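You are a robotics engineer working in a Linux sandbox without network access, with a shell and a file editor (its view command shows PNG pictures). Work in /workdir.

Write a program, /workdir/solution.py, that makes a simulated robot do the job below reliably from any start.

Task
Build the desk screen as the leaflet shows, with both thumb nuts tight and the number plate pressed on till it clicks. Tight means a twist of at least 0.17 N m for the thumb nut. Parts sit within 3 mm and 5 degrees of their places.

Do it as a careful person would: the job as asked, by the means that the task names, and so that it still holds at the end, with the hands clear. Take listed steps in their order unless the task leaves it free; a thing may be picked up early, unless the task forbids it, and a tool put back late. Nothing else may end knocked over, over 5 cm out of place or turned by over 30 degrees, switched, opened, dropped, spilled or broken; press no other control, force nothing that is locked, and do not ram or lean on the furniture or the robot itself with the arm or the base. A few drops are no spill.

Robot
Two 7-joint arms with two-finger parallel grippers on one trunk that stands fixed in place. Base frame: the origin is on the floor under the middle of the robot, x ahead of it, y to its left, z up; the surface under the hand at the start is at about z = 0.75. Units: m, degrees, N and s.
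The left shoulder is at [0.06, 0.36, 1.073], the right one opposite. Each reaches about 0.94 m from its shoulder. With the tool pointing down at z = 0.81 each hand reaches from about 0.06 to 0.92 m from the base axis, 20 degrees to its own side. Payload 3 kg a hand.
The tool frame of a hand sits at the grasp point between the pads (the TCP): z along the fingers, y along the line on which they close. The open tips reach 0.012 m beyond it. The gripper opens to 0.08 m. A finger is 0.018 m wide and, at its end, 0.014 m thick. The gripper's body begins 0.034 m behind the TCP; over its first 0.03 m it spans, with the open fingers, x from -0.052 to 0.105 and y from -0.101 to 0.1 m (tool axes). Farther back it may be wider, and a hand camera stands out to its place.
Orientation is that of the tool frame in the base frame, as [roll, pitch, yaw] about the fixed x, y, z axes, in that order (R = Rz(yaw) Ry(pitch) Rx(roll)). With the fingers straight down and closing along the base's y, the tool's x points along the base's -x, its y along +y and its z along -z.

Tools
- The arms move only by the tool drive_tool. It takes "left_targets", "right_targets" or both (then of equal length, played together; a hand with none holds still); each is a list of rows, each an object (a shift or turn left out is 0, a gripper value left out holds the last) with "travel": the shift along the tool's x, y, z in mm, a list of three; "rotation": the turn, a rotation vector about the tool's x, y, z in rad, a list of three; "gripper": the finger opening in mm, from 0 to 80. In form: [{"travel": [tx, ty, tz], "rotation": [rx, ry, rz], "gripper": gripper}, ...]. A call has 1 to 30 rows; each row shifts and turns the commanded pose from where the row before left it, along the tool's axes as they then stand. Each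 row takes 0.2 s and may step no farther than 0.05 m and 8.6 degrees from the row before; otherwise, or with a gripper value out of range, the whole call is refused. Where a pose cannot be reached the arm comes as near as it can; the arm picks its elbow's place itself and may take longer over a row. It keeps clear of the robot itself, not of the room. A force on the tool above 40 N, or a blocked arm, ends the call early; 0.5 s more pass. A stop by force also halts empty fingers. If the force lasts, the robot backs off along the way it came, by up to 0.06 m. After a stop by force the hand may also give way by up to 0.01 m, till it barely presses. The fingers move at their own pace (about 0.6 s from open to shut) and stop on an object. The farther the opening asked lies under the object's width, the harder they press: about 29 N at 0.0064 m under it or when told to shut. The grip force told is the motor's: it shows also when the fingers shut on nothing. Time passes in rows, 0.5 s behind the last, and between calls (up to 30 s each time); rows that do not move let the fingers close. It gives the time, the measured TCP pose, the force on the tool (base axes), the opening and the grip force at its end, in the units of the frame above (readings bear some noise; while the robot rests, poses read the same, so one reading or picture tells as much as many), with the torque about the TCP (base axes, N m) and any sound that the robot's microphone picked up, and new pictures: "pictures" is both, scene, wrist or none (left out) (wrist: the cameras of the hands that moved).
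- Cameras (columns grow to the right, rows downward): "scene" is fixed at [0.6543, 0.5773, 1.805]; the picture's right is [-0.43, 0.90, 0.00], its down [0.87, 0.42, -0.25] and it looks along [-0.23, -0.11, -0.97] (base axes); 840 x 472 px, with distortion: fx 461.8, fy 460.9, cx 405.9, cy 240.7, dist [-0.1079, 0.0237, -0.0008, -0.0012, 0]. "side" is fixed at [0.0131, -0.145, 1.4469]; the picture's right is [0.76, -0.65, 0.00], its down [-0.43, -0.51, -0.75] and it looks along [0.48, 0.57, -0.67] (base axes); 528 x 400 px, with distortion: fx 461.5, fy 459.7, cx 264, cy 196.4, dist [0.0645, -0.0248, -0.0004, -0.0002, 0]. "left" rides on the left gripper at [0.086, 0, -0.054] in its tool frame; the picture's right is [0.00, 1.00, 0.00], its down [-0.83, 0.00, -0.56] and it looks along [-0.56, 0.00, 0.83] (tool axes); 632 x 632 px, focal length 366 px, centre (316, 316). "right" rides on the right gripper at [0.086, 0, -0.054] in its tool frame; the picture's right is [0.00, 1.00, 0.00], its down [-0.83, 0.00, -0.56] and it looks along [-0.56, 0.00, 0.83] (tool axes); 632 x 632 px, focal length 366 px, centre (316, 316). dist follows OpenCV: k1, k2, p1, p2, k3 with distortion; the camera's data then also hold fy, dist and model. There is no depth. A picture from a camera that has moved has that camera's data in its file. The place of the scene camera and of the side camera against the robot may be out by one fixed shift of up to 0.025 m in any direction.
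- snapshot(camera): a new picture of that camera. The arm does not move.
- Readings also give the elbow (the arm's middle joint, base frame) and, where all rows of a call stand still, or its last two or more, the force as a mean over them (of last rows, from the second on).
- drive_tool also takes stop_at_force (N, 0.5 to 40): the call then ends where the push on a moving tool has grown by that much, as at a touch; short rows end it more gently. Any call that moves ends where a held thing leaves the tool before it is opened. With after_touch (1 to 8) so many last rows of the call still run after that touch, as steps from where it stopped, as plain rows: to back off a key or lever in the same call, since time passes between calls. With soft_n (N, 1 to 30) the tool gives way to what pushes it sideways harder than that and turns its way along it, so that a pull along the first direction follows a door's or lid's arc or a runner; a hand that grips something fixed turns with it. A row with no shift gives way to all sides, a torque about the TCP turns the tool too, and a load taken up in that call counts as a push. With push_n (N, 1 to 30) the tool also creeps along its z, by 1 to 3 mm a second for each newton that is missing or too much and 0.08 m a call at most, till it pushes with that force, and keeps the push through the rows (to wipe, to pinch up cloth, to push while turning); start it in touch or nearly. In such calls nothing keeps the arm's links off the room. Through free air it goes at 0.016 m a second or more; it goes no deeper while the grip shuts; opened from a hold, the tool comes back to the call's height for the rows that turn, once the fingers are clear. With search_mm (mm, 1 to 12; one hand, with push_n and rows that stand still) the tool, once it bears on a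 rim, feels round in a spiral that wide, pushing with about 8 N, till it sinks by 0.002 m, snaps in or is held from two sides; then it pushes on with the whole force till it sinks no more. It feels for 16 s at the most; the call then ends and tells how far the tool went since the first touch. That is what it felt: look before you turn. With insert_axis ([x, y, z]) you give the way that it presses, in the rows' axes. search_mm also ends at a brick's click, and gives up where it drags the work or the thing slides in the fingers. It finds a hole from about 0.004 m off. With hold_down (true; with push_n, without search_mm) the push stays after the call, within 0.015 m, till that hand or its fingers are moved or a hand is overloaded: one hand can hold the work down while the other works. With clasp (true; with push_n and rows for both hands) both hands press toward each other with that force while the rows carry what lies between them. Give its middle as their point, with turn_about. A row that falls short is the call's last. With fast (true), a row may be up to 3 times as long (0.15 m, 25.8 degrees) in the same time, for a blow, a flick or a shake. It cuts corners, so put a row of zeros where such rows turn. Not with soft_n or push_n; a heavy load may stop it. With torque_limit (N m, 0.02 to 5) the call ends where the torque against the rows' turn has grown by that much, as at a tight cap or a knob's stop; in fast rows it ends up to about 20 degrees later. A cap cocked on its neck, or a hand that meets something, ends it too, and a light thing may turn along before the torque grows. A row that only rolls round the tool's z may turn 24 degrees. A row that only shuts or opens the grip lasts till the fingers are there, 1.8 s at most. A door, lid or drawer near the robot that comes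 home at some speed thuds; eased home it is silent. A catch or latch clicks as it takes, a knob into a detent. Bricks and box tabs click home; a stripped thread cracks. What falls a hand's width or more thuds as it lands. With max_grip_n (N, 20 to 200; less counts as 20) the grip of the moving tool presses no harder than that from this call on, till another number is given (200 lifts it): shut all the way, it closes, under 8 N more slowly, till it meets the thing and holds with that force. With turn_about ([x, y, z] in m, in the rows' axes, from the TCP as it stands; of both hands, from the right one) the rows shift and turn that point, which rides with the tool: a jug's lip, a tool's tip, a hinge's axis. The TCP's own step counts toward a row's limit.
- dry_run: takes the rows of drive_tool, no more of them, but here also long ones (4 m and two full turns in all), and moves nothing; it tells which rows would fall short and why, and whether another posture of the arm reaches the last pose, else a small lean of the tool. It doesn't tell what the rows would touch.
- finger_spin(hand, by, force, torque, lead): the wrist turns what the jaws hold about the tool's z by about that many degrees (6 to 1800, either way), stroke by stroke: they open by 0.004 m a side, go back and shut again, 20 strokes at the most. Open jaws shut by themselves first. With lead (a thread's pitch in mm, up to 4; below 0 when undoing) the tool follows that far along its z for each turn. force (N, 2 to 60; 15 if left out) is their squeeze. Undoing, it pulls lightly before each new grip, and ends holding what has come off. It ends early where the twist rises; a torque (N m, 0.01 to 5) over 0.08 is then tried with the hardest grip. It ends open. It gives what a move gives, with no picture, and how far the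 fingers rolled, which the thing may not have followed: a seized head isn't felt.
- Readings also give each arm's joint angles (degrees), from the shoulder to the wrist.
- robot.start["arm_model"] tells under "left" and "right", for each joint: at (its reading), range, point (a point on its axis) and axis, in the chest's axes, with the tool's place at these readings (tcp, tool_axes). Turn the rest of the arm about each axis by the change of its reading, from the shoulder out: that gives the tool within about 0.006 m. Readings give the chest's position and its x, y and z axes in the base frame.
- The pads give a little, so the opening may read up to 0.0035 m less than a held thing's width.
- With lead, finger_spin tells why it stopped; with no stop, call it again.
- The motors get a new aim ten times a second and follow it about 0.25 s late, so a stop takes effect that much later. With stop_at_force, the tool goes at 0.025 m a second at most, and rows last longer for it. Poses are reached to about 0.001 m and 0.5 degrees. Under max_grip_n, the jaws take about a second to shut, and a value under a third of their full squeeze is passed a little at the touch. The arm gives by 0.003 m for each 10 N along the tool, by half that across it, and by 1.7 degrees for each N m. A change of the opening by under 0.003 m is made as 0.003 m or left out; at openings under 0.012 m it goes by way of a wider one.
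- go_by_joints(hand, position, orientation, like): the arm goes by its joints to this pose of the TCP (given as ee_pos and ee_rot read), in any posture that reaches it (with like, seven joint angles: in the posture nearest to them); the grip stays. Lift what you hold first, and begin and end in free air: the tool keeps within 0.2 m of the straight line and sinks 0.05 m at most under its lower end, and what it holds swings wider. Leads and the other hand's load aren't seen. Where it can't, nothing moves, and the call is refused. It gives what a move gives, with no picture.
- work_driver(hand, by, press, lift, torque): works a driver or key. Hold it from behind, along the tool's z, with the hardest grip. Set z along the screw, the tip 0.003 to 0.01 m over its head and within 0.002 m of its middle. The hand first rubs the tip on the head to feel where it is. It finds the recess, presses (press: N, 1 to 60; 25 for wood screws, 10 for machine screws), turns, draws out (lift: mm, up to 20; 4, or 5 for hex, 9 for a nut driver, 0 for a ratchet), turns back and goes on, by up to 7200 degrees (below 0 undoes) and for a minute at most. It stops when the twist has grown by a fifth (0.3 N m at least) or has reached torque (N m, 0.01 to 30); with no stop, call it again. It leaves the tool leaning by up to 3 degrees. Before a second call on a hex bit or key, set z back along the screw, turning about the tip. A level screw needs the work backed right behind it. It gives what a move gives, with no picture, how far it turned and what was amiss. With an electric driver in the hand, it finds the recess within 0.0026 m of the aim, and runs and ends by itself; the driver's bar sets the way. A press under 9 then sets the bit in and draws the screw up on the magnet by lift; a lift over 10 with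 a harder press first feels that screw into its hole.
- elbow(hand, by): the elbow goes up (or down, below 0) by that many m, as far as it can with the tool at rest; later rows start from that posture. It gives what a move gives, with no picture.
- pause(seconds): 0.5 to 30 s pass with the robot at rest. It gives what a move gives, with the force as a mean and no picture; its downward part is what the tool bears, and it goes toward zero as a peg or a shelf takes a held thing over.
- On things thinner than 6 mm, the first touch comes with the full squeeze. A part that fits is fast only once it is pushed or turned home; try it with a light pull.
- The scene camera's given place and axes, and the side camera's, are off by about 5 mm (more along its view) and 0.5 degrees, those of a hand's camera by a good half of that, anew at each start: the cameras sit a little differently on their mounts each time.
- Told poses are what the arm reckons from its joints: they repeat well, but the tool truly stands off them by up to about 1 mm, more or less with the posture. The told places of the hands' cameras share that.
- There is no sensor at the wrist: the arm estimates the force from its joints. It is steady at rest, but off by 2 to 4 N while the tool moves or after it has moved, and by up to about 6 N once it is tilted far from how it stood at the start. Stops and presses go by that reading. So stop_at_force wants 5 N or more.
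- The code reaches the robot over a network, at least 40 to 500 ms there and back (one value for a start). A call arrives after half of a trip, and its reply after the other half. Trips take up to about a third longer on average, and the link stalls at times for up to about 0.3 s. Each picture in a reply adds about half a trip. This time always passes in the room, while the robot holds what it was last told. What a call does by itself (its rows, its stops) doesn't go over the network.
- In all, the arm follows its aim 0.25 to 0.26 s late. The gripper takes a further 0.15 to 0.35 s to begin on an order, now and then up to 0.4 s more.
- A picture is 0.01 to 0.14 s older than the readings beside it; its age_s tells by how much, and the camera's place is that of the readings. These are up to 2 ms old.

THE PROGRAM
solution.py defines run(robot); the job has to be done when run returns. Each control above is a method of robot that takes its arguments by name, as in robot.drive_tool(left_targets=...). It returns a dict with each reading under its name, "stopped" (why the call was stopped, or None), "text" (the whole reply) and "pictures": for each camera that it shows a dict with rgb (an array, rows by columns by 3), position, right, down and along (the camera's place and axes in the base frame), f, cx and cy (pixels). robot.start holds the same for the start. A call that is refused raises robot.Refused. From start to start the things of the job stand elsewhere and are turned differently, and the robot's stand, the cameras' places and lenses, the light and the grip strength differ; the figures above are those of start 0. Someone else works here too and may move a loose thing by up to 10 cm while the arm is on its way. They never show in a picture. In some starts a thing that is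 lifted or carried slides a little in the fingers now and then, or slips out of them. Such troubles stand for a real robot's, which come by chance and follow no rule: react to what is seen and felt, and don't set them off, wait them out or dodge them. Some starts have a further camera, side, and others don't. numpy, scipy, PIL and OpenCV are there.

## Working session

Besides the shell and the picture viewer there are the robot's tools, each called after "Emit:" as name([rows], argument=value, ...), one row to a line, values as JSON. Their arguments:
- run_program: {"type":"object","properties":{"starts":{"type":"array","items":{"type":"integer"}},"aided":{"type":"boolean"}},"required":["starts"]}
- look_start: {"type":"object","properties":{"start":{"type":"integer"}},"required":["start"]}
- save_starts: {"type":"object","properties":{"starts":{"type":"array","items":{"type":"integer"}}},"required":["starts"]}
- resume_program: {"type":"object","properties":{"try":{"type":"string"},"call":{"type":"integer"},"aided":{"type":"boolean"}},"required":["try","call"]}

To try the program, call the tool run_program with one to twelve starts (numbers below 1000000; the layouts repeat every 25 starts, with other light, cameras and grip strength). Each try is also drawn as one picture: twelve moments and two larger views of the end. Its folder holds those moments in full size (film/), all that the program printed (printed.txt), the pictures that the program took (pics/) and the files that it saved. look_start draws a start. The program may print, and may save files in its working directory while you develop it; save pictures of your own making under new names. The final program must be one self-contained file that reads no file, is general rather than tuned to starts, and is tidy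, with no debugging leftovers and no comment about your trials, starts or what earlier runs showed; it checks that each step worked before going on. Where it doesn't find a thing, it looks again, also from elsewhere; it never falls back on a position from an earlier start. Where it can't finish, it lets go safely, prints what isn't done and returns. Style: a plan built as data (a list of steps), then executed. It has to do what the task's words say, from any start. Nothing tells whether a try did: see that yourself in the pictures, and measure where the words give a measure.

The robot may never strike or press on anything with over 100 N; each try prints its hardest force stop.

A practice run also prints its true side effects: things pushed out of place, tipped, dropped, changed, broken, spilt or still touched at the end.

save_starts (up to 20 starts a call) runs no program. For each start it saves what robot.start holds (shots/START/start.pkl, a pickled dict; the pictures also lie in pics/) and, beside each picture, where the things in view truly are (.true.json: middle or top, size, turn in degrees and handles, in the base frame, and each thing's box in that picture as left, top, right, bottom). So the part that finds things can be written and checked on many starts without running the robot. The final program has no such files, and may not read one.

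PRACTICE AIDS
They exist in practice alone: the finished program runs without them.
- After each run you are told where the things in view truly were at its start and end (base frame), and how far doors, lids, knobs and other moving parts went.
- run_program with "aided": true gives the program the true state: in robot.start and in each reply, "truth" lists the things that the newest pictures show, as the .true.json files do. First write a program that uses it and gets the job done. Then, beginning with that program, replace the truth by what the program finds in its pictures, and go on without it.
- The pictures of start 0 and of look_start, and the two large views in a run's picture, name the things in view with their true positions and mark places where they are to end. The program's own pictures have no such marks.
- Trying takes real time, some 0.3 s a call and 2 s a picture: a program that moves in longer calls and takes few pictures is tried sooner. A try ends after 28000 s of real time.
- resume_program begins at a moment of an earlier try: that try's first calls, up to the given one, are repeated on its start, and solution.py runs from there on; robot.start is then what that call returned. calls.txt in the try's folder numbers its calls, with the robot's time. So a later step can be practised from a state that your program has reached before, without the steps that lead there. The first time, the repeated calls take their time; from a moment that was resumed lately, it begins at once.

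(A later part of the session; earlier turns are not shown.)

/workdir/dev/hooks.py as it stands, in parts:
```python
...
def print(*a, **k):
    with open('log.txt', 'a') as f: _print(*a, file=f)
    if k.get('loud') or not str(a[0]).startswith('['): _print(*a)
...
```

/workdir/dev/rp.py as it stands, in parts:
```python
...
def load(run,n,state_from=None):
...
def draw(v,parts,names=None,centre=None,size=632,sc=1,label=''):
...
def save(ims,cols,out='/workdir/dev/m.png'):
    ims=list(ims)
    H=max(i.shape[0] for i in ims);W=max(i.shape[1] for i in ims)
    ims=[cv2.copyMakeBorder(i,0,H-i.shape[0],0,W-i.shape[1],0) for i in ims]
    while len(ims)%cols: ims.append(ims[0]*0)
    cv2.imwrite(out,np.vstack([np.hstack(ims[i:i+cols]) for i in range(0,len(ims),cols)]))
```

Emit:
run_program(starts=[208,1009,226,219,220,221,222,223,224,227,229,231])

```text
start 208: the program ran to its end; ended at 1130 s after 261 calls; force stops 0; side effects: none; picture: runs/040_start208/film.png
truly, at the start (base frame, m): screen foot middle [0.533, 0.094, 0.769], turned -143.0 degrees; grooved post middle [0.658, -0.185, 0.862], turned -110.0 degrees; grooved post middle [0.733, -0.212, 0.862], turned -20.0 degrees; pin board middle [0.499, 0.429, 0.804], turned -6.0 degrees; joining rail middle [0.488, 0.324, 0.782], turned -6.0 degrees; frosted pane middle [0.493, 0.374, 0.787], turned -6.0 degrees; top rail middle [0.596, -0.269, 0.777], turned -20.0 degrees; thumb nut middle [0.593, -0.218, 0.779], turned -110.0 degrees; thumb nut middle [0.678, -0.248, 0.78], turned -110.0 degrees; number plate middle [0.55, -0.146, 0.792], turned -20.0 degrees; fittings board middle [0.615, -0.217, 0.761], turned -110.0 degrees; panel stand middle [0.494, 0.379, 0.761], turned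 -96.0 degrees; screen leaflet middle [0.825, 0.33, 0.883], turned -90.0 degrees; light switch rocker middle [0.935, -0.25, 1.193], turned to 7.0 degrees (shut -7.0, open 7.0)
truly, at the end (base frame, m): screen foot middle [0.503, 0.065, 0.769], turned -155.0 degrees; grooved post middle [0.638, 0.129, 0.87], turned -156.0 degrees; grooved post middle [0.367, 0.001, 0.87], turned 24.0 degrees; pin board middle [0.503, 0.065, 0.838], turned 25.0 degrees; joining rail middle [0.503, 0.065, 0.893], turned 25.0 degrees; frosted pane middle [0.503, 0.065, 0.927], turned 25.0 degrees; top rail middle [0.503, 0.065, 0.963], turned 25.0 degrees; thumb nut middle [0.642, 0.13, 0.976], turned -11.0 degrees; thumb nut middle [0.364, -0.001, 0.976], turned 124.0 degrees; number plate middle [0.503, 0.065, 0.988], turned 25.0 degrees; panel stand middle [0.494, 0.379, 0.761], turned -96.0 degrees
truly, parts that move: light switch rocker turns from -7 (shut) to 7 (open) degrees: 7 at the start, 7 to 7 on the way, 7 at the end
The desk screen is built.

start 1009: the program ran to its end; ended at 1189 s after 275 calls; force stops 0; side effects: none; picture: runs/040_start1009/film.png
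truly, at the start (base frame, m): screen foot middle [0.747, -0.042, 0.769], turned -32.0 degrees; grooved post middle [0.597, -0.111, 0.862], turned -140.0 degrees; grooved post middle [0.648, -0.172, 0.862], turned -50.0 degrees; pin board middle [0.879, 0.25, 0.804], turned -25.0 degrees; joining rail middle [0.834, 0.155, 0.782], turned -25.0 degrees; frosted pane middle [0.856, 0.201, 0.787], turned -25.0 degrees; top rail middle [0.501, -0.152, 0.777], turned -50.0 degrees; thumb nut middle [0.524, -0.107, 0.779], turned -140.0 degrees; thumb nut middle [0.582, -0.175, 0.78], turned -140.0 degrees; number plate middle [0.523, -0.023, 0.792], turned -50.0 degrees; fittings board middle [0.543, -0.117, 0.761], turned -140.0 degrees; light switch rocker middle [0.802, -0.449, 1.193], turned to 7.0 degrees (shut -7.0, open 7.0); panel stand middle [0.858, 0.205, 0.761], turned -115.0 degrees
truly, at the end (base frame, m): screen foot middle [0.703, -0.042, 0.769], turned -49.0 degrees; grooved post middle [0.801, -0.157, 0.87], turned 130.0 degrees; grooved post middle [0.605, 0.072, 0.87], turned -51.0 degrees; pin board middle [0.703, -0.042, 0.838], turned -49.0 degrees; joining rail middle [0.703, -0.042, 0.893], turned -49.0 degrees; frosted pane middle [0.703, -0.042, 0.927], turned -49.0 degrees; top rail middle [0.703, -0.042, 0.963], turned -50.0 degrees; thumb nut middle [0.804, -0.16, 0.976], turned -60.0 degrees; thumb nut middle [0.603, 0.075, 0.975], turned -43.0 degrees; number plate middle [0.703, -0.042, 0.988], turned -50.0 degrees
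truly, parts that move: light switch rocker turns from -7 (shut) to 7 (open) degrees: 7 at the start, 7 to 7 on the way, 7 at the end
While trying to screw the second thumb nut tight: the second thumb nut is not where it was
The desk screen is built.

start 226: the program ran to its end; ended at 1232 s after 289 calls; force stops 0; side effects: none; picture: runs/040_start226/film.png
truly, at the start (base frame, m): screen foot middle [0.476, 0.405, 0.769], turned -12.0 degrees; grooved post middle [0.515, 0.248, 0.862], turned -95.0 degrees; grooved post middle [0.594, 0.241, 0.862], turned -5.0 degrees; pin board middle [0.461, 0.825, 0.804], turned -10.0 degrees; joining rail middle [0.443, 0.721, 0.782], turned -10.0 degrees; frosted pane middle [0.452, 0.77, 0.787], turned -10.0 degrees; top rail middle [0.476, 0.151, 0.777], turned -5.0 degrees; thumb nut middle [0.46, 0.199, 0.779], turned -95.0 degrees; thumb nut middle [0.55, 0.192, 0.78], turned -95.0 degrees; number plate middle [0.4, 0.257, 0.792], turned -5.0 degrees; fittings board middle [0.481, 0.205, 0.761], turned -95.0 degrees; panel stand middle [0.452, 0.775, 0.761], turned -100.0 degrees
truly, at the end (base frame, m): screen foot middle [0.475, 0.42, 0.769], turned -17.0 degrees; grooved post middle [0.332, 0.465, 0.87], turned -19.0 degrees; grooved post middle [0.618, 0.376, 0.87], turned 161.0 degrees; pin board middle [0.475, 0.421, 0.838], turned -17.0 degrees; joining rail middle [0.475, 0.421, 0.893], turned -17.0 degrees; frosted pane middle [0.475, 0.421, 0.927], turned -17.0 degrees; top rail middle [0.475, 0.42, 0.963], turned -17.0 degrees; thumb nut middle [0.622, 0.374, 0.975], turned 74.0 degrees; thumb nut middle [0.328, 0.467, 0.975], turned -6.0 degrees; number plate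 middle [0.475, 0.42, 0.988], turned -18.0 degrees; panel stand middle [0.452, 0.776, 0.761], turned -99.0 degrees
truly, parts that move: light switch rocker turns from -7 (shut) to 7 (open) degrees: 7 at the start, 7 to 7 on the way, 7 at the end
While trying to stand the second post in its socket: the second post slid in the fingers
While trying to screw the first thumb nut tight: the first thumb nut is not where it was
While trying to screw the first thumb nut tight: the first thumb nut has to be taken anew
The desk screen is built.

start 219: the program ran to its end; ended at 1249 s after 280 calls; force stops 0; side effects: none; picture: runs/040_start219/film.png
truly, at the start (base frame, m): screen foot middle [0.467, 0.441, 0.769], turned 178.0 degrees; grooved post middle [0.584, 0.185, 0.862], turned -86.0 degrees; grooved post middle [0.663, 0.191, 0.862], turned 4.0 degrees; pin board middle [0.484, 0.815, 0.804], turned 1.0 degrees; joining rail middle [0.486, 0.711, 0.782], turned 1.0 degrees; frosted pane middle [0.485, 0.76, 0.787], turned 1.0 degrees; top rail middle [0.561, 0.083, 0.777], turned 4.0 degrees; thumb nut middle [0.538, 0.129, 0.779], turned -86.0 degrees; thumb nut middle [0.627, 0.135, 0.78], turned -86.0 degrees; number plate middle [0.469, 0.177, 0.792], turned 4.0 degrees; fittings board middle [0.557, 0.138, 0.761], turned -86.0 degrees
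truly, at the end (base frame, m): screen foot middle [0.495, 0.441, 0.769], turned 178.0 degrees; grooved post middle [0.346, 0.445, 0.87], turned -2.0 degrees; grooved post middle [0.645, 0.437, 0.87], turned 177.0 degrees; pin board middle [0.495, 0.441, 0.838], turned -2.0 degrees; joining rail middle [0.495, 0.441, 0.893], turned -2.0 degrees; frosted pane middle [0.495, 0.441, 0.927], turned -2.0 degrees; top rail middle [0.495, 0.441, 0.963], turned -1.0 degrees; thumb nut middle [0.649, 0.436, 0.976], turned 82.0 degrees; thumb nut middle [0.342, 0.445, 0.975], turned -7.0 degrees; number plate middle [0.495, 0.441, 0.988], turned -2.0 degrees; panel stand middle [0.485, 0.765, 0.761], turned -89.0 degrees
truly, parts that move: light switch rocker turns from -7 (shut) to 7 (open) degrees: 7 at the start, 7 to 7 on the way, 7 at the end
While trying to screw the second thumb nut tight: the second thumb nut has to be taken anew
The desk screen is built.

start 220: the program ran to its end; ended at 580 s after 147 calls; force stops 0; side effects: none; picture: runs/040_start220/film.png
truly, at the start (base frame, m): screen foot middle [0.601, 0.411, 0.769], turned -106.0 degrees; grooved post middle [0.617, 0.135, 0.862], turned -94.0 degrees; grooved post middle [0.697, 0.129, 0.862], turned -4.0 degrees; pin board middle [0.486, 0.768, 0.804], turned 0.0 degrees; joining rail middle [0.486, 0.663, 0.782], turned 0.0 degrees; frosted pane middle [0.486, 0.713, 0.787], turned 0.0 degrees; top rail middle [0.58, 0.037, 0.777], turned -4.0 degrees; thumb nut middle [0.563, 0.086, 0.779], turned -94.0 degrees; thumb nut middle [0.653, 0.079, 0.78], turned -94.0 degrees; number plate middle [0.502, 0.143, 0.792], turned -4.0 degrees; fittings board middle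 [0.584, 0.092, 0.761], turned -94.0 degrees; panel stand middle [0.486, 0.718, 0.761], turned -90.0 degrees; light switch rocker middle [0.935, 0.1, 1.193], turned to 7.0 degrees (shut -7.0, open 7.0)
truly, at the end (base frame, m): screen foot middle [0.601, 0.411, 0.769], turned -100.0 degrees; grooved post middle [0.575, 0.263, 0.869], turned 80.0 degrees; grooved post middle [0.627, 0.559, 0.869], turned -100.0 degrees; pin board middle [0.601, 0.412, 0.838], turned 80.0 degrees; joining rail middle [0.487, 0.647, 0.778], turned 0.0 degrees; frosted pane middle [0.486, 0.713, 0.787], turned 0.0 degrees; top rail middle [0.58, 0.037, 0.777], turned -4.0 degrees; thumb nut middle [0.563, 0.086, 0.779], turned -94.0 degrees; thumb nut middle [0.653, 0.079, 0.78], turned -94.0 degrees; number plate middle [0.502, 0.143, 0.792], turned -4.0 degrees; panel stand middle [0.486, 0.718, 0.761], turned -90.0 degrees
truly, parts that move: light switch rocker turns from -7 (shut) to 7 (open) degrees: 7 at the start, 7 to 7 on the way, 7 at the end
While trying to slide the joining rail onto the pin board: the joining rail slipped out of the fingers
While trying to slide the joining rail onto the pin board: the joining rail is not where it was
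While trying to slide the joining rail onto the pin board: the joining rail is not where it was
While trying to slide the joining rail onto the pin board: the joining rail is not to be seen
While trying to slide the joining rail onto the pin board: the hand met something over the joining rail
While trying to slide the joining rail onto the pin board: the hand met something over the joining rail
Not done: slide the joining rail onto the pin board; slide the frosted pane into the joining rail; lay the top rail over the studs; screw the first thumb nut tight; screw the second thumb nut tight; press the number plate on till it clicks

start 221: the program ran to its end; ended at 982 s after 227 calls; force stops 0; side effects: none; picture: runs/040_start221/film.png
truly, at the start (base frame, m): screen foot middle [0.526, 0.354, 0.769], turned 173.0 degrees; grooved post middle [0.602, 0.142, 0.862], turned -112.0 degrees; grooved post middle [0.676, 0.112, 0.862], turned -22.0 degrees; pin board middle [0.498, 0.804, 0.804], turned -23.0 degrees; joining rail middle [0.457, 0.707, 0.782], turned -23.0 degrees; frosted pane middle [0.477, 0.754, 0.787], turned -23.0 degrees; top rail middle [0.536, 0.061, 0.777], turned -22.0 degrees; thumb nut middle [0.535, 0.112, 0.779], turned -112.0 degrees; thumb nut middle [0.618, 0.078, 0.78], turned -112.0 degrees; number plate middle [0.495, 0.186, 0.792], turned -22.0 degrees
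truly, at the end (base frame, m): screen foot middle [0.526, 0.354, 0.769], turned 173.0 degrees; grooved post middle [0.675, 0.336, 0.869], turned 172.0 degrees; grooved post middle [0.377, 0.373, 0.869], turned -8.0 degrees; pin board middle [0.526, 0.354, 0.838], turned -7.0 degrees; joining rail middle [0.526, 0.354, 0.893], turned -7.0 degrees; frosted pane middle [0.526, 0.354, 0.927], turned -7.0 degrees; top rail middle [0.526, 0.353, 0.963], turned -7.0 degrees; thumb nut middle [0.373, 0.373, 0.975], turned -12.0 degrees; thumb nut middle [0.679, 0.336, 0.975], turned 70.0 degrees; number plate middle [0.526, 0.353, 0.988], turned -7.0 degrees; panel stand middle [0.479, 0.758, 0.761], turned -113.0 degrees
truly, parts that move: light switch rocker turns from -7 (shut) to 7 (open) degrees: 7 at the start, 7 to 7 on the way, 7 at the end
The desk screen is built.

start 222: the program ran to its end; ended at 1050 s after 241 calls; force stops 0; side effects: none; picture: runs/040_start222/film.png
truly, at the start (base frame, m): screen foot middle [0.464, 0.438, 0.769], turned -27.0 degrees; grooved post middle [0.592, 0.23, 0.862], turned -77.0 degrees; grooved post middle [0.669, 0.249, 0.862], turned 13.0 degrees; pin board middle [0.497, 0.76, 0.804], turned -10.0 degrees; joining rail middle [0.479, 0.657, 0.782], turned -10.0 degrees; frosted pane middle [0.487, 0.706, 0.787], turned -10.0 degrees; top rail middle [0.586, 0.126, 0.777], turned 13.0 degrees; thumb nut middle [0.555, 0.167, 0.779], turned -77.0 degrees; thumb nut middle [0.643, 0.188, 0.78], turned -77.0 degrees; number plate middle [0.48, 0.203, 0.792], turned 13.0 degrees; fittings board middle [0.573, 0.179, 0.761], turned -77.0 degrees; panel stand middle [0.488, 0.711, 0.761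], turned -100.0 degrees
truly, at the end (base frame, m): screen foot middle [0.493, 0.438, 0.769], turned -4.0 degrees; grooved post middle [0.344, 0.447, 0.87], turned -4.0 degrees; grooved post middle [0.643, 0.428, 0.87], turned 175.0 degrees; pin board middle [0.493, 0.438, 0.838], turned -4.0 degrees; joining rail middle [0.493, 0.437, 0.893], turned -4.0 degrees; frosted pane middle [0.493, 0.437, 0.927], turned -4.0 degrees; top rail middle [0.493, 0.437, 0.963], turned -4.0 degrees; thumb nut middle [0.647, 0.427, 0.976], turned 96.0 degrees; thumb nut middle [0.34, 0.446, 0.976], turned 1.0 degrees; number plate middle [0.493, 0.437, 0.988], turned -4.0 degrees; panel stand middle [0.488, 0.711, 0.761], turned -100.0 degrees
The desk screen is built.

start 223: the program ran to its end; ended at 1076 s after 239 calls; force stops 0; side effects: none; picture: runs/040_start223/film.png
truly, at the start (base frame, m): screen foot middle [0.507, -0.009, 0.769], turned 6.0 degrees; grooved post middle [0.635, -0.182, 0.862], turned -80.0 degrees; grooved post middle [0.714, -0.167, 0.862], turned 10.0 degrees; pin board middle [0.498, 0.448, 0.804], turned 11.0 degrees; joining rail middle [0.518, 0.345, 0.782], turned 11.0 degrees; frosted pane middle [0.508, 0.394, 0.787], turned 11.0 degrees; top rail middle [0.623, -0.285, 0.777], turned 10.0 degrees; thumb nut middle [0.595, -0.243, 0.779], turned -80.0 degrees; thumb nut middle [0.684, -0.227, 0.78], turned -80.0 degrees; number plate middle [0.522, -0.202, 0.792], turned 10.0 degrees; fittings board middle [0.614, -0.231, 0.761], turned -80.0 degrees; screen leaflet middle [0.812, 0.327, 0.883], turned -88.0 degrees; light switch rocker middle [0.935, -0.25, 1.193], turned to 7.0 degrees (shut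 -7.0, open 7.0); panel stand middle [0.507, 0.398, 0.761], turned -79.0 degrees
truly, at the end (base frame, m): screen foot middle [0.507, -0.009, 0.769], turned 6.0 degrees; grooved post middle [0.656, 0.008, 0.869], turned -175.0 degrees; grooved post middle [0.358, -0.026, 0.869], turned 5.0 degrees; pin board middle [0.507, -0.009, 0.838], turned 7.0 degrees; joining rail middle [0.507, -0.009, 0.893], turned 6.0 degrees; frosted pane middle [0.507, -0.009, 0.927], turned 6.0 degrees; top rail middle [0.507, -0.008, 0.963], turned 6.0 degrees; thumb nut middle [0.66, 0.008, 0.975], turned -179.0 degrees; thumb nut middle [0.354, -0.026, 0.975], turned 109.0 degrees; number plate middle [0.507, -0.008, 0.988], turned 6.0 degrees; panel stand middle [0.507, 0.398, 0.761], turned -79.0 degrees
truly, parts that move: light switch rocker turns from -7 (shut) to 7 (open) degrees: 7 at the start, 7 to 7 on the way, 7 at the end
The desk screen is built.

start 224: the program ran to its end; ended at 1173 s after 257 calls; force stops 0; side effects: none; picture: runs/040_start224/film.png
truly, at the start (base frame, m): screen foot middle [0.721, 0.033, 0.769], turned 160.0 degrees; grooved post middle [0.649, -0.144, 0.862], turned -82.0 degrees; grooved post middle [0.728, -0.133, 0.862], turned 8.0 degrees; pin board middle [0.586, 0.449, 0.804], turned -4.0 degrees; joining rail middle [0.579, 0.344, 0.782], turned -4.0 degrees; frosted pane middle [0.582, 0.394, 0.787], turned -4.0 degrees; top rail middle [0.633, -0.247, 0.777], turned 8.0 degrees; thumb nut middle [0.607, -0.203, 0.779], turned -82.0 degrees; thumb nut middle [0.696, -0.191, 0.78], turned -82.0 degrees; number plate middle [0.535, -0.16, 0.792], turned 8.0 degrees; fittings board middle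 [0.626, -0.192, 0.761], turned -82.0 degrees; panel stand middle [0.583, 0.399, 0.761], turned -94.0 degrees
truly, at the end (base frame, m): screen foot middle [0.615, 0.078, 0.769], turned 142.0 degrees; grooved post middle [0.732, -0.015, 0.869], turned 140.0 degrees; grooved post middle [0.497, 0.171, 0.869], turned -39.0 degrees; pin board middle [0.615, 0.078, 0.838], turned -38.0 degrees; joining rail middle [0.614, 0.078, 0.893], turned -38.0 degrees; frosted pane middle [0.614, 0.078, 0.927], turned -38.0 degrees; top rail middle [0.615, 0.078, 0.963], turned -38.0 degrees; thumb nut middle [0.735, -0.018, 0.975], turned 149.0 degrees; thumb nut middle [0.494, 0.173, 0.975], turned 110.0 degrees; number plate middle [0.615, 0.078, 0.988], turned -39.0 degrees
truly, parts that move: light switch rocker turns from -7 (shut) to 7 (open) degrees: 7 at the start, 7 to 7 on the way, 7 at the end
The desk screen is built.

start 227: the program ran to its end; ended at 1082 s after 232 calls; force stops 0; side effects: none; picture: runs/040_start227/film.png
truly, at the start (base frame, m): screen foot middle [0.513, 0.467, 0.769], turned -19.0 degrees; grooved post middle [0.57, 0.147, 0.862], turned -100.0 degrees; grooved post middle [0.649, 0.133, 0.862], turned -10.0 degrees; pin board middle [0.503, 0.8, 0.804], turned 13.0 degrees; joining rail middle [0.526, 0.698, 0.782], turned 13.0 degrees; frosted pane middle [0.515, 0.746, 0.787], turned 13.0 degrees; top rail middle [0.523, 0.053, 0.777], turned -10.0 degrees; thumb nut middle [0.512, 0.103, 0.779], turned -100.0 degrees; thumb nut middle [0.601, 0.087, 0.78], turned -100.0 degrees; number plate middle [0.457, 0.166, 0.792], turned -10.0 degrees; fittings board middle [0.533, 0.107, 0.761], turned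 -100.0 degrees; panel stand middle [0.514, 0.751, 0.761], turned -77.0 degrees; light switch rocker middle [0.934, 0.1, 1.193], turned to 7.0 degrees (shut -7.0, open 7.0)
truly, at the end (base frame, m): screen foot middle [0.513, 0.467, 0.769], turned -19.0 degrees; grooved post middle [0.371, 0.514, 0.87], turned -20.0 degrees; grooved post middle [0.655, 0.418, 0.87], turned 160.0 degrees; pin board middle [0.513, 0.467, 0.838], turned -19.0 degrees; joining rail middle [0.513, 0.466, 0.893], turned -19.0 degrees; frosted pane middle [0.513, 0.466, 0.927], turned -19.0 degrees; top rail middle [0.514, 0.466, 0.963], turned -19.0 degrees; thumb nut middle [0.659, 0.417, 0.975], turned 80.0 degrees; thumb nut middle [0.367, 0.515, 0.975], turned 13.0 degrees; number plate middle [0.514, 0.466, 0.988], turned -19.0 degrees; panel stand middle [0.514, 0.751, 0.761], turned -77.0 degrees
truly, parts that move: light switch rocker turns from -7 (shut) to 7 (open) degrees: 7 at the start, 7 to 7 on the way, 7 at the end
The desk screen is built.

start 229: the program ran to its end; ended at 1131 s after 241 calls; force stops 0; side effects: none; picture: runs/040_start229/film.png
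truly, at the start (base frame, m): screen foot middle [0.528, 0.347, 0.769], turned 3.0 degrees; grooved post middle [0.576, 0.128, 0.862], turned -111.0 degrees; grooved post middle [0.651, 0.099, 0.862], turned -21.0 degrees; pin board middle [0.534, 0.779, 0.804], turned -2.0 degrees; joining rail middle [0.531, 0.674, 0.782], turned -2.0 degrees; frosted pane middle [0.532, 0.724, 0.787], turned -2.0 degrees; top rail middle [0.512, 0.046, 0.777], turned -21.0 degrees; thumb nut middle [0.51, 0.097, 0.779], turned -111.0 degrees; thumb nut middle [0.594, 0.064, 0.78], turned -111.0 degrees; number plate middle [0.469, 0.17, 0.792], turned -21.0 degrees; fittings board middle [0.532, 0.097, 0.761], turned -111.0 degrees; light switch rocker middle [0.934, 0.1, 1.193], turned to 7.0 degrees (shut -7.0, open 7.0); panel stand middle [0.532, 0.729, 0.761], turned -92.0 degrees
truly, at the end (base frame, m): screen foot middle [0.527, 0.347, 0.769], turned 3.0 degrees; grooved post middle [0.677, 0.356, 0.87], turned -178.0 degrees; grooved post middle [0.378, 0.338, 0.87], turned 3.0 degrees; pin board middle [0.527, 0.347, 0.838], turned 3.0 degrees; joining rail middle [0.527, 0.347, 0.893], turned 3.0 degrees; frosted pane middle [0.527, 0.347, 0.927], turned 3.0 degrees; top rail middle [0.528, 0.347, 0.963], turned 3.0 degrees; thumb nut middle [0.681, 0.356, 0.975], turned 88.0 degrees; thumb nut middle [0.374, 0.338, 0.975], turned -23.0 degrees; number plate middle [0.528, 0.347, 0.988], turned 3.0 degrees; panel stand middle [0.532, 0.729, 0.761], turned -92.0 degrees
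truly, parts that move: light switch rocker turns from -7 (shut) to 7 (open) degrees: 7 at the start, 7 to 7 on the way, 7 at the end
The desk screen is built.

start 231: the program ran to its end; ended at 1030 s after 235 calls; force stops 0; side effects: none; picture: runs/040_start231/film.png
truly, at the start (base frame, m): screen foot middle [0.554, 0.376, 0.769], turned -168.0 degrees; grooved post middle [0.529, 0.179, 0.862], turned -101.0 degrees; grooved post middle [0.607, 0.163, 0.862], turned -11.0 degrees; pin board middle [0.445, 0.729, 0.804], turned -1.0 degrees; joining rail middle [0.443, 0.624, 0.782], turned -1.0 degrees; frosted pane middle [0.444, 0.674, 0.787], turned -1.0 degrees; top rail middle [0.479, 0.087, 0.777], turned -11.0 degrees; thumb nut middle [0.469, 0.137, 0.779], turned -101.0 degrees; thumb nut middle [0.557, 0.119, 0.78], turned -101.0 degrees; number plate middle [0.416, 0.201, 0.792], turned -11.0 degrees; fittings board middle [0.49, 0.141, 0.761], turned -101.0 degrees; panel stand middle [0.444, 0.679, 0.761], turned -91.0 degrees
truly, at the end (base frame, m): screen foot middle [0.554, 0.376, 0.769], turned -168.0 degrees; grooved post middle [0.407, 0.346, 0.869], turned 11.0 degrees; grooved post middle [0.7, 0.406, 0.869], turned -169.0 degrees; pin board middle [0.553, 0.376, 0.838], turned 12.0 degrees; joining rail middle [0.553, 0.376, 0.893], turned 12.0 degrees; frosted pane middle [0.553, 0.376, 0.927], turned 12.0 degrees; top rail middle [0.554, 0.377, 0.963], turned 12.0 degrees; thumb nut middle [0.704, 0.407, 0.975], turned 95.0 degrees; thumb nut middle [0.403, 0.345, 0.975], turned -18.0 degrees; number plate middle [0.554, 0.377, 0.988], turned 12.0 degrees; panel stand middle [0.444, 0.679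, 0.761], turned -91.0 degrees
truly, parts that move: light switch rocker turns from -7 (shut) to 7 (open) degrees: 7 at the start, 7 to 7 on the way, 7 at the end
While trying to stand the first post in its socket: the first post slipped out of the fingers
The desk screen is built.
```

```bash
cd /workdir; grep -n -E "TRANSFER join" runs/040_start220/log.txt | head -1; awk '/TRANSFER joining/{f=1} f' runs/040_start220/log.txt | grep -E -v "locate (first|second|joining rail HELD)" | sed -e 's/T \[.*\] q/q/' -e 's/moved \[[^]]*\]//' | cut -c1-210 | head -50; for f in runs/040*/log.txt; do grep -E "grip 50 " $f; done
```

```text
130:[ 302.9 #89] TRANSFER joining rail left 45 place [  0.    0.  132.5] grip [ 0.  0. 15.] 0
[ 302.9 #89] TRANSFER joining rail left 45 place [  0.    0.  132.5] grip [ 0.  0. 15.] 0
[ 330.6 #95] locate joining rail  [35] q0.86  [485.16 662.97 771.82] y-0.10 t0.00
[ 338.4 #96] locate joining rail  [36] q0.94  [486.95 663.49 771.86] y-0.26 t0.00
[ 340.6 #97] settle [ 0.14  0.33 -0.22]
[ 343.7 #98] feel False miss [ 0.64  0.43 -0.22  0.1  -0.2   0.2 ] F [-1.   1.   1.4] q [-39  26   3 132  -4  22 -32]
[ 345.0 #99] grip 0 12.4 41.7 [-0.6  1.1  1.4]
[ 347.7 #100] feel False miss [ 0.54  0.13  0.18  0.1  -0.2  -0.3 ] F [ 0.3  1.2 -0.9] q [-40  23   4 133  -4  25 -33]
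[ 347.7 #100] slid_by joining rail 0.2
[ 350.9 #102] TEXT stopped in row 4 (left hand): the held thing left the tool; the commanded pose is now the measured one ('l', array([485.4, 663.2, 887.5]), array([-0.3,  0.3, -1.1]))
[ 350.9 #102] TROUBLE Trouble the joining rail slipped out of the fingers
While trying to slide the joining rail onto the pin board: the joining rail slipped out of the fingers
[ 352.2 #103] grip 27.0 26.9 0.1 [-0.1  0.3 -1.1]
[ 357.7 #104] weigh panel stand 38 q0.78 [486.23 717.85 749.79] y-0.24 t0.01
[ 357.7 #104] locate joining rail  [38] q0.30  [485.67 662.63 771.93] y-0.15 t0.00
[ 357.7 #104] locate joining rail  [38] q0.38  [478.13 758.69 772.25] y-0.06 t0.00
[ 357.7 #104] locate joining rail  [38] q0.62  [477.52 714.29 772.2 ] y0.21 t0.00
[ 357.7 #104] locate joining rail  [38] q0.52  [463.92 758.87 771.94] y-0.09 t0.00
[ 357.7 #104] locate joining rail  [38] q0.56  [497.66 758.77 772.02] y-0.05 t0.00
[ 363.1 #105] weigh panel stand 39 q0.93 [486.21 718.06 749.85] y-0.10 t0.00
[ 363.1 #105] locate joining rail  [39] q0.31  [485.83 661.23 771.76] y-0.29 t0.00
[ 363.1 #105] locate joining rail  [39] q0.34  [481.57 756.77 771.84] y-0.04 t0.00
[ 363.1 #105] locate joining rail  [39] q0.55  [483.44 699.61 771.62] y1.32 t0.00
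[ 363.1 #105] locate joining rail  [39] q0.35  [467.22 756.68 771.94] y0.08 t0.00
[ 363.1 #105] locate joining rail  [39] q0.39  [500.19 756.71 771.86] y0.11 t0.00
[ 370.3 #106] weigh panel stand 40 q0.73 [485.58 718.17 749.98] y-0.13 t0.02
[ 370.3 #106] locate joining rail  [40] q0.38  [485.38 663.11 772.11] y-0.01 t0.00
[ 370.3 #106] locate joining rail  [40] q0.71  [477.19 761.53 772.35] y-0.30 t0.00
[ 370.3 #106] locate joining rail  [40] q0.65  [478.55 714.57 772.13] y0.36 t0.00
[ 370.3 #106] locate joining rail  [40] q0.43  [485.31 716.58 771.76] y-4.35 t0.00
[ 370.3 #106] locate joining rail  [40] q0.19  [497.88 762.07 772.23] y0.28 t0.00
[ 370.3 #106] TRANSFER joining rail left 45 place [  0.    0.  132.5] grip [ 0.  0. 15.] 0
[ 393.3 #110] locate joining rail  [43] q0.36  [477.46 763.16 772.69] y0.40 t0.00
[ 393.3 #110] locate joining rail  [43] q0.30  [475.62 765.81 771.53] y-1.80 t0.00
[ 393.3 #110] locate joining rail  [43] q0.42  [476.59 765.55 772.45] y1.92 t0.00
[ 393.3 #110] locate joining rail  [43] q0.27  [476.88 765.62 772.29] y-2.67 t0.00
[ 393.3 #110] locate joining rail  [43] q0.28  [475.31 766.25 771.66] y0.56 t0.00
[ 401.8 #112] locate joining rail  [44] q0.33  [477.   766.98 771.99] y1.43 t0.00
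[ 401.8 #112] TROUBLE Trouble the joining rail is not where it was
While trying to slide the joining rail onto the pin board: the joining rail is not where it was
[ 404.3 #113] feel False miss [ 0.   0.1 -0.6  0.   0.   0. ] F [-0.3  0.4 -0.1] q [-57  27  13 120 -11  33 -35]
[ 411.9 #115] weigh panel stand 45 q0.72 [486.09 717.78 749.88] y-0.19 t0.03
[ 411.9 #115] locate joining rail  [45] q0.42  [486.61 662.82 771.76] y-0.39 t0.00
[ 411.9 #115] locate joining rail  [45] q0.45  [479.52 761.21 772.39] y0.32 t0.00
[ 411.9 #115] locate joining rail  [45] q0.19  [470.39 714.19 772.03] y0.19 t0.00
[ 411.9 #115] locate joining rail  [45] q0.41  [464.52 760.3  772.14] y-0.31 t0.00
[ 411.9 #115] locate joining rail  [45] q0.37  [484.16 717.06 771.92] y-7.60 t0.00
[ 417.3 #116] weigh panel stand 46 q0.89 [485.93 718.31 749.69] y-0.18 t0.01
[ 417.3 #116] locate joining rail  [46] q0.21  [486.07 663.41 771.93] y-0.36 t0.00
[ 417.3 #116] locate joining rail  [46] q0.58  [483.08 761.93 771.69] y-0.13 t0.00
[ 417.3 #116] locate joining rail  [46] q0.45  [505.78 716.48 772.19] y0.14 t0.00
[ 102.5 #26] grip 50 49.9 0.1 [-0.3  1.8 -1. ]
[ 101.8 #27] grip 50 50.0 0.1 [-0.2 -1.2 -0.6]
[ 108.0 #29] grip 50 50.0 0.2 [ 0.2 -0.5  0.3]
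[  88.0 #23] grip 50 49.9 0.1 [-1.8  0.8 -0.9]
[  92.4 #25] grip 50 49.9 0.0 [-0.3  0.8 -0.1]
[ 113.7 #26] grip 50 49.9 0.0 [-0.3 -2.2  0. ]
[  95.4 #26] grip 50 50.2 0.1 [0.6 1.2 0.7]
```

```bash
cd /workdir/dev && cat > t9.py <<'E'
from rp import *
ims=[]
for R,ns in (('/workdir/runs/040_start220',(38,39)),('/workdir/runs/029_start104',(36,)),('/workdir/runs/030_start10',(17,))):
  for n in ns:
    v,parts=load(R,n); ims.append(draw(v,parts,[],None,632,1,''))
save(ims,2)
E
python3 t9.py; cd ..; grep -h -E "left the tool" runs/0[12][0-9]*/log.txt runs/03[1-9]*/log.txt runs/04*/log.txt -A1 | grep -v '^--' | sed -e 's/the commanded.*one//' | cut -c1-150
```

```text
[  71.1 #18] TEXT stopped in row 5 (left hand): the held thing left the tool;  ('l', array([576.2, 127.6, 965.8]), array([0.7, 0.2, 1.3]))
[  71.1 #18] TROUBLE Trouble the first post slipped out of the fingers
[ 348.6 #104] TEXT stopped in row 4 (left hand): the held thing left the tool;  ('l', array([549.7, 361.6, 809.9]), array([-0.1, -0.5, -0.9]))
[ 348.6 #104] TROUBLE Trouble the joining rail slipped out of the fingers
[  88.1 #23] TEXT stopped in row 5 (right hand): the held thing left the tool;  ('r', array([700.4, -41.2, 840. ]), array([-1.4, -0.5, -1.3]))
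[  88.1 #23] TROUBLE Trouble the foot slipped out of the fingers
[ 327.9 #90] TEXT stopped in row 2 (right hand): the held thing left the tool;  ('r', array([ 791.4, -168.7,  976.6]), array([-0.4,  0.4, -0.7]))
[ 327.9 #90] TROUBLE Trouble the first post slipped out of the fingers
[ 453.1 #146] TEXT heard: thud | stopped in row 7 (left hand): the held thing left the tool;  ('l', array([476.7, 150.6, 962. ]), array([ 0.1, -1.5,  
[ 453.1 #146] TROUBLE Trouble the top rail slipped out of the fingers
[ 438.4 #129] TEXT stopped in row 23 (left hand): the held thing left the tool;  ('l', array([ 515.6,  427.7, 1051.2]), array([-1. , -1.3, -0.3]))
[ 438.4 #129] truth frosted pane [513. 426. 927.] 35.0 0
[1205.7 #253] TEXT stopped in row 3 (left hand): the held thing left the tool;  ('l', array([ 535.5, -160.4,  837.9]), array([-0.6, -2.3, -1.8]))
[1205.7 #253] TROUBLE Trouble the number plate slipped out of the fingers
[ 475.7 #141] TEXT stopped in row 5 (left hand): the held thing left the tool;  ('l', array([465.8, 102.6, 804. ]), array([ 0.5, -0.1, -0.4]))
[ 475.7 #141] TROUBLE Trouble the top rail slipped out of the fingers
[ 272.0 #86] TEXT stopped in row 4 (left hand): the held thing left the tool;  ('l', array([531.2, 674. , 900. ]), array([ 1.3,  0.9, -0.7]))
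[ 272.0 #86] TROUBLE Trouble the joining rail slipped out of the fingers
[ 350.9 #102] TEXT stopped in row 4 (left hand): the held thing left the tool;  ('l', array([485.4, 663.2, 887.5]), array([-0.3,  0.3, -1.1]))
[ 350.9 #102] TROUBLE Trouble the joining rail slipped out of the fingers
[  78.0 #18] TEXT stopped in row 3 (left hand): the held thing left the tool;  ('l', array([529.2, 179.1, 985.7]), array([-1.2,  0. , -1.7]))
[  78.0 #18] TROUBLE Trouble the first post slipped out of the fingers
```

View /workdir/dev/m.png

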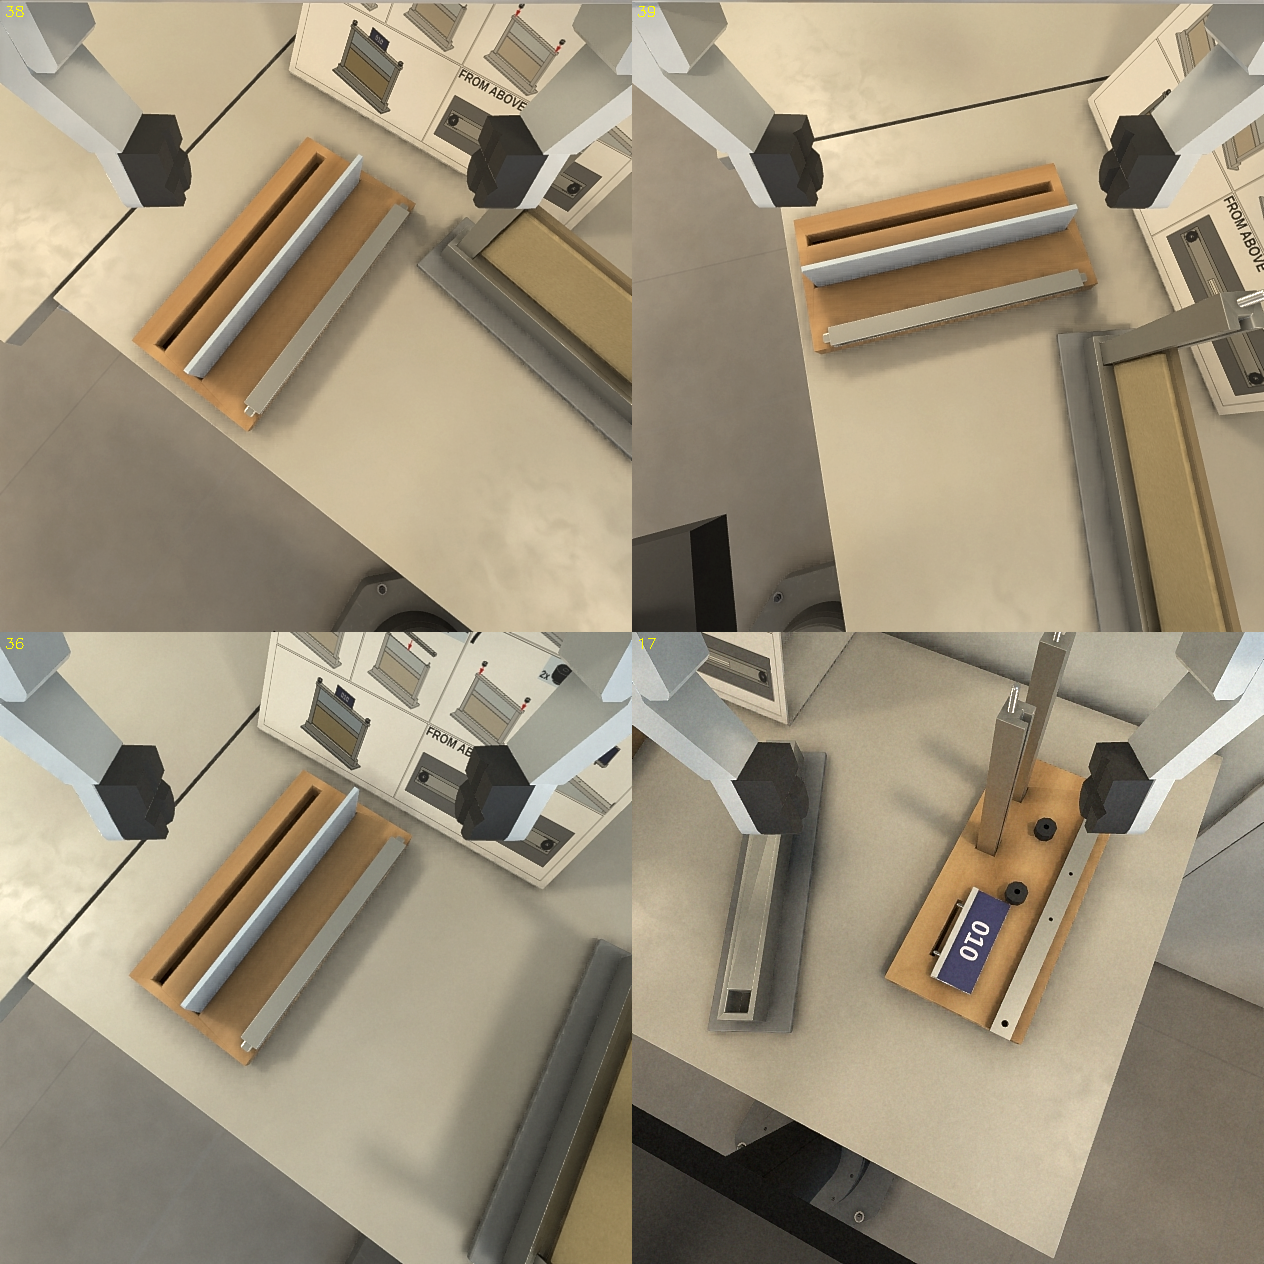

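```bash
cd /workdir && cp -r src dev/src_v7 && cat dev/res.sh && grep -n -A30 "^def likely_places" src/d_vision.py | sed -n 12,27p; python3 - <<'E'
import pickle
d=pickle.load(open('shots/0/start.pkl','rb'))
m=d['arm_model']
for h in ('left','right'): print([j['range'] for j in m[h]['joints']] if 'joints' in m[h] else m[h].keys())
E
cat dev/x6.py; grep -n "v0\|\[17\]\|plate" runs/030_start10/log.txt | tail -8 | cut -c1-170
```

```text
#!/bin/bash
# res.sh rundir last-view first-step [last-step] : dev build that resumes the plan
cat > /workdir/dev/x3.py <<EOT
def run(robot):
    cell = Cell(robot); restore(cell, '$1', $2)
    for index, step in list(enumerate(PLAN))[$3:${4:-99}]:
        if not carry_out(cell, step):
            give_up(cell); print('Not done', step.what); return
    print('done')
EOT
/workdir/dev/mk.sh dev/x3.py
275-    scores = np.zeros((len(yaws), 2 * wide + 1, 2 * wide + 1), np.float32)
276-    heights = np.rint(points[:, 2] / 4)
277-    for height in np.unique(heights):
278-        at = heights == height
279-        image, known = view.plan(view.image, corner, [2 * (half + wide) + 1] * 2, scale, floor + points[at, 2].mean())
280-        image = cv2.GaussianBlur(image, (0, 0), 0.7)
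281-        doubled = ((cv2.Sobel(image, -1, 1, 0) + 1j * cv2.Sobel(image, -1, 0, 1)) ** 2).mean(2) / 64
282-        doubled *= cv2.erode(known.astype(np.uint8), np.ones((5, 5))) / (np.abs(doubled) + (4 * view.grain) ** 2)
283-        field = cv2.GaussianBlur(np.dstack([doubled.real, doubled.imag]).astype(np.float32), (0, 0), 0.8)
284-        for k, yaw in enumerate(yaws):
285-            spot = np.rint(points[at] @ turn(EZ, yaw).T / scale).astype(int) + half
286-            angle = 2 * (np.arctan2(tangents[at, 1], tangents[at, 0]) + np.radians(yaw))
287-            template = np.zeros((2 * half + 1, 2 * half + 1, 2), np.float32)
288-            np.add.at(template, (spot[:, 1], spot[:, 0]), -np.c_[np.cos(angle), np.sin(angle)] * weights[at, None])
289-            scores[k] += cv2.matchTemplate(field, template, cv2.TM_CCORR)
290-    return [flat(x, y, floor, yaw) for _, x, y, yaw in peaks(scores, corner + scale * half, scale, yaws, count, 12)]
dict_keys(['at', 'range', 'point', 'axis', 'slides', 'tcp', 'tool_axes'])
dict_keys(['at', 'range', 'point', 'axis', 'slides', 'tcp', 'tool_axes'])


def run(robot):
    cell = Cell(robot)
    cell.survey()
    rng = np.random.default_rng(int(1e4 * abs(robot.start['left_ee_pos'][0])))
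    for name in ('first thumb nut', 'number plate', 'top rail', 'joining rail', 'frosted pane', 'pin board', 'second post'):
        part = cell.parts[name]
        try:
            way = best_transfer(cell, part)
            arm = way.arm
            cell.calibrate(arm)
            pick(cell, arm, part, way.grip)
            h = int(rng.choice([45, 80, 120, 170]))
            arm.feel(arm.aim.raised(25), 15)
            arm.glide(arm.between(arm.aim, arm.aim.raised(h - 25)))
            home = part.origin
            arm.part_with()
            arm.grip(part.width + 14)
            part.pose = home
            arm.glide(arm.between(arm.aim, arm.aim.raised(60)))
            view = cell.overview(home.p)
            key = name.split()[-1]
            things = [o for o in cell.reading['truth'] if o['name'].endswith(name if key == 'rail' or key == 'board' else key)]
            if things:
                o = min(things, key=lambda o: np.linalg.norm(1000 * np.array(o['centre'][:2]) - home.p[:2]) - 500 * (o['tilt'] > 20))
                print('DROP', name, h, 'v', view.id, np.round(home.inv(1000 * np.array(o['centre']))), 'yaw', round(wrap(o['yaw'] - home.yaw, 180)), 'tilt', o['tilt'])
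            else:
                print('DROP', name, h, 'v', view.id, 'unseen')
        except Exception as e:
            print('skip', name, e)
            cell.retries = 0
            back_off(cell)
25:[  93.9 #24] TRANSFER number plate left 45 place [  0.   0. 218.] grip [ 0.  0. 21.] 0
27:[ 125.3 #30] locate number plate  [15] q0.94 moved [-0.28 -0.46 -0.04 -0.41 -0.1   0.1 ] [ 505.94 -149.07  772.3 ] y-0.63 t0.27
30:[ 138.9 #33] locate number plate  [16] q0.88 moved [ 0.37  0.37 -0.71  0.05 -0.15 -0.02] [ 506.3  -148.71  771.58] y-0.65 t0.27
34:[ 150.1 #37] truth number plate [ 506. -149.  816.] -1.0 0
36:[ 151.8 #38] truth number plate [ 506. -149.  872.] -1.0 0
38:[ 153.3 #39] truth number plate [ 503. -176.  777.] 0.0 95
40:DROP number plate 80 v 17 [ -3. -27.   5.] yaw 1 tilt 95
```

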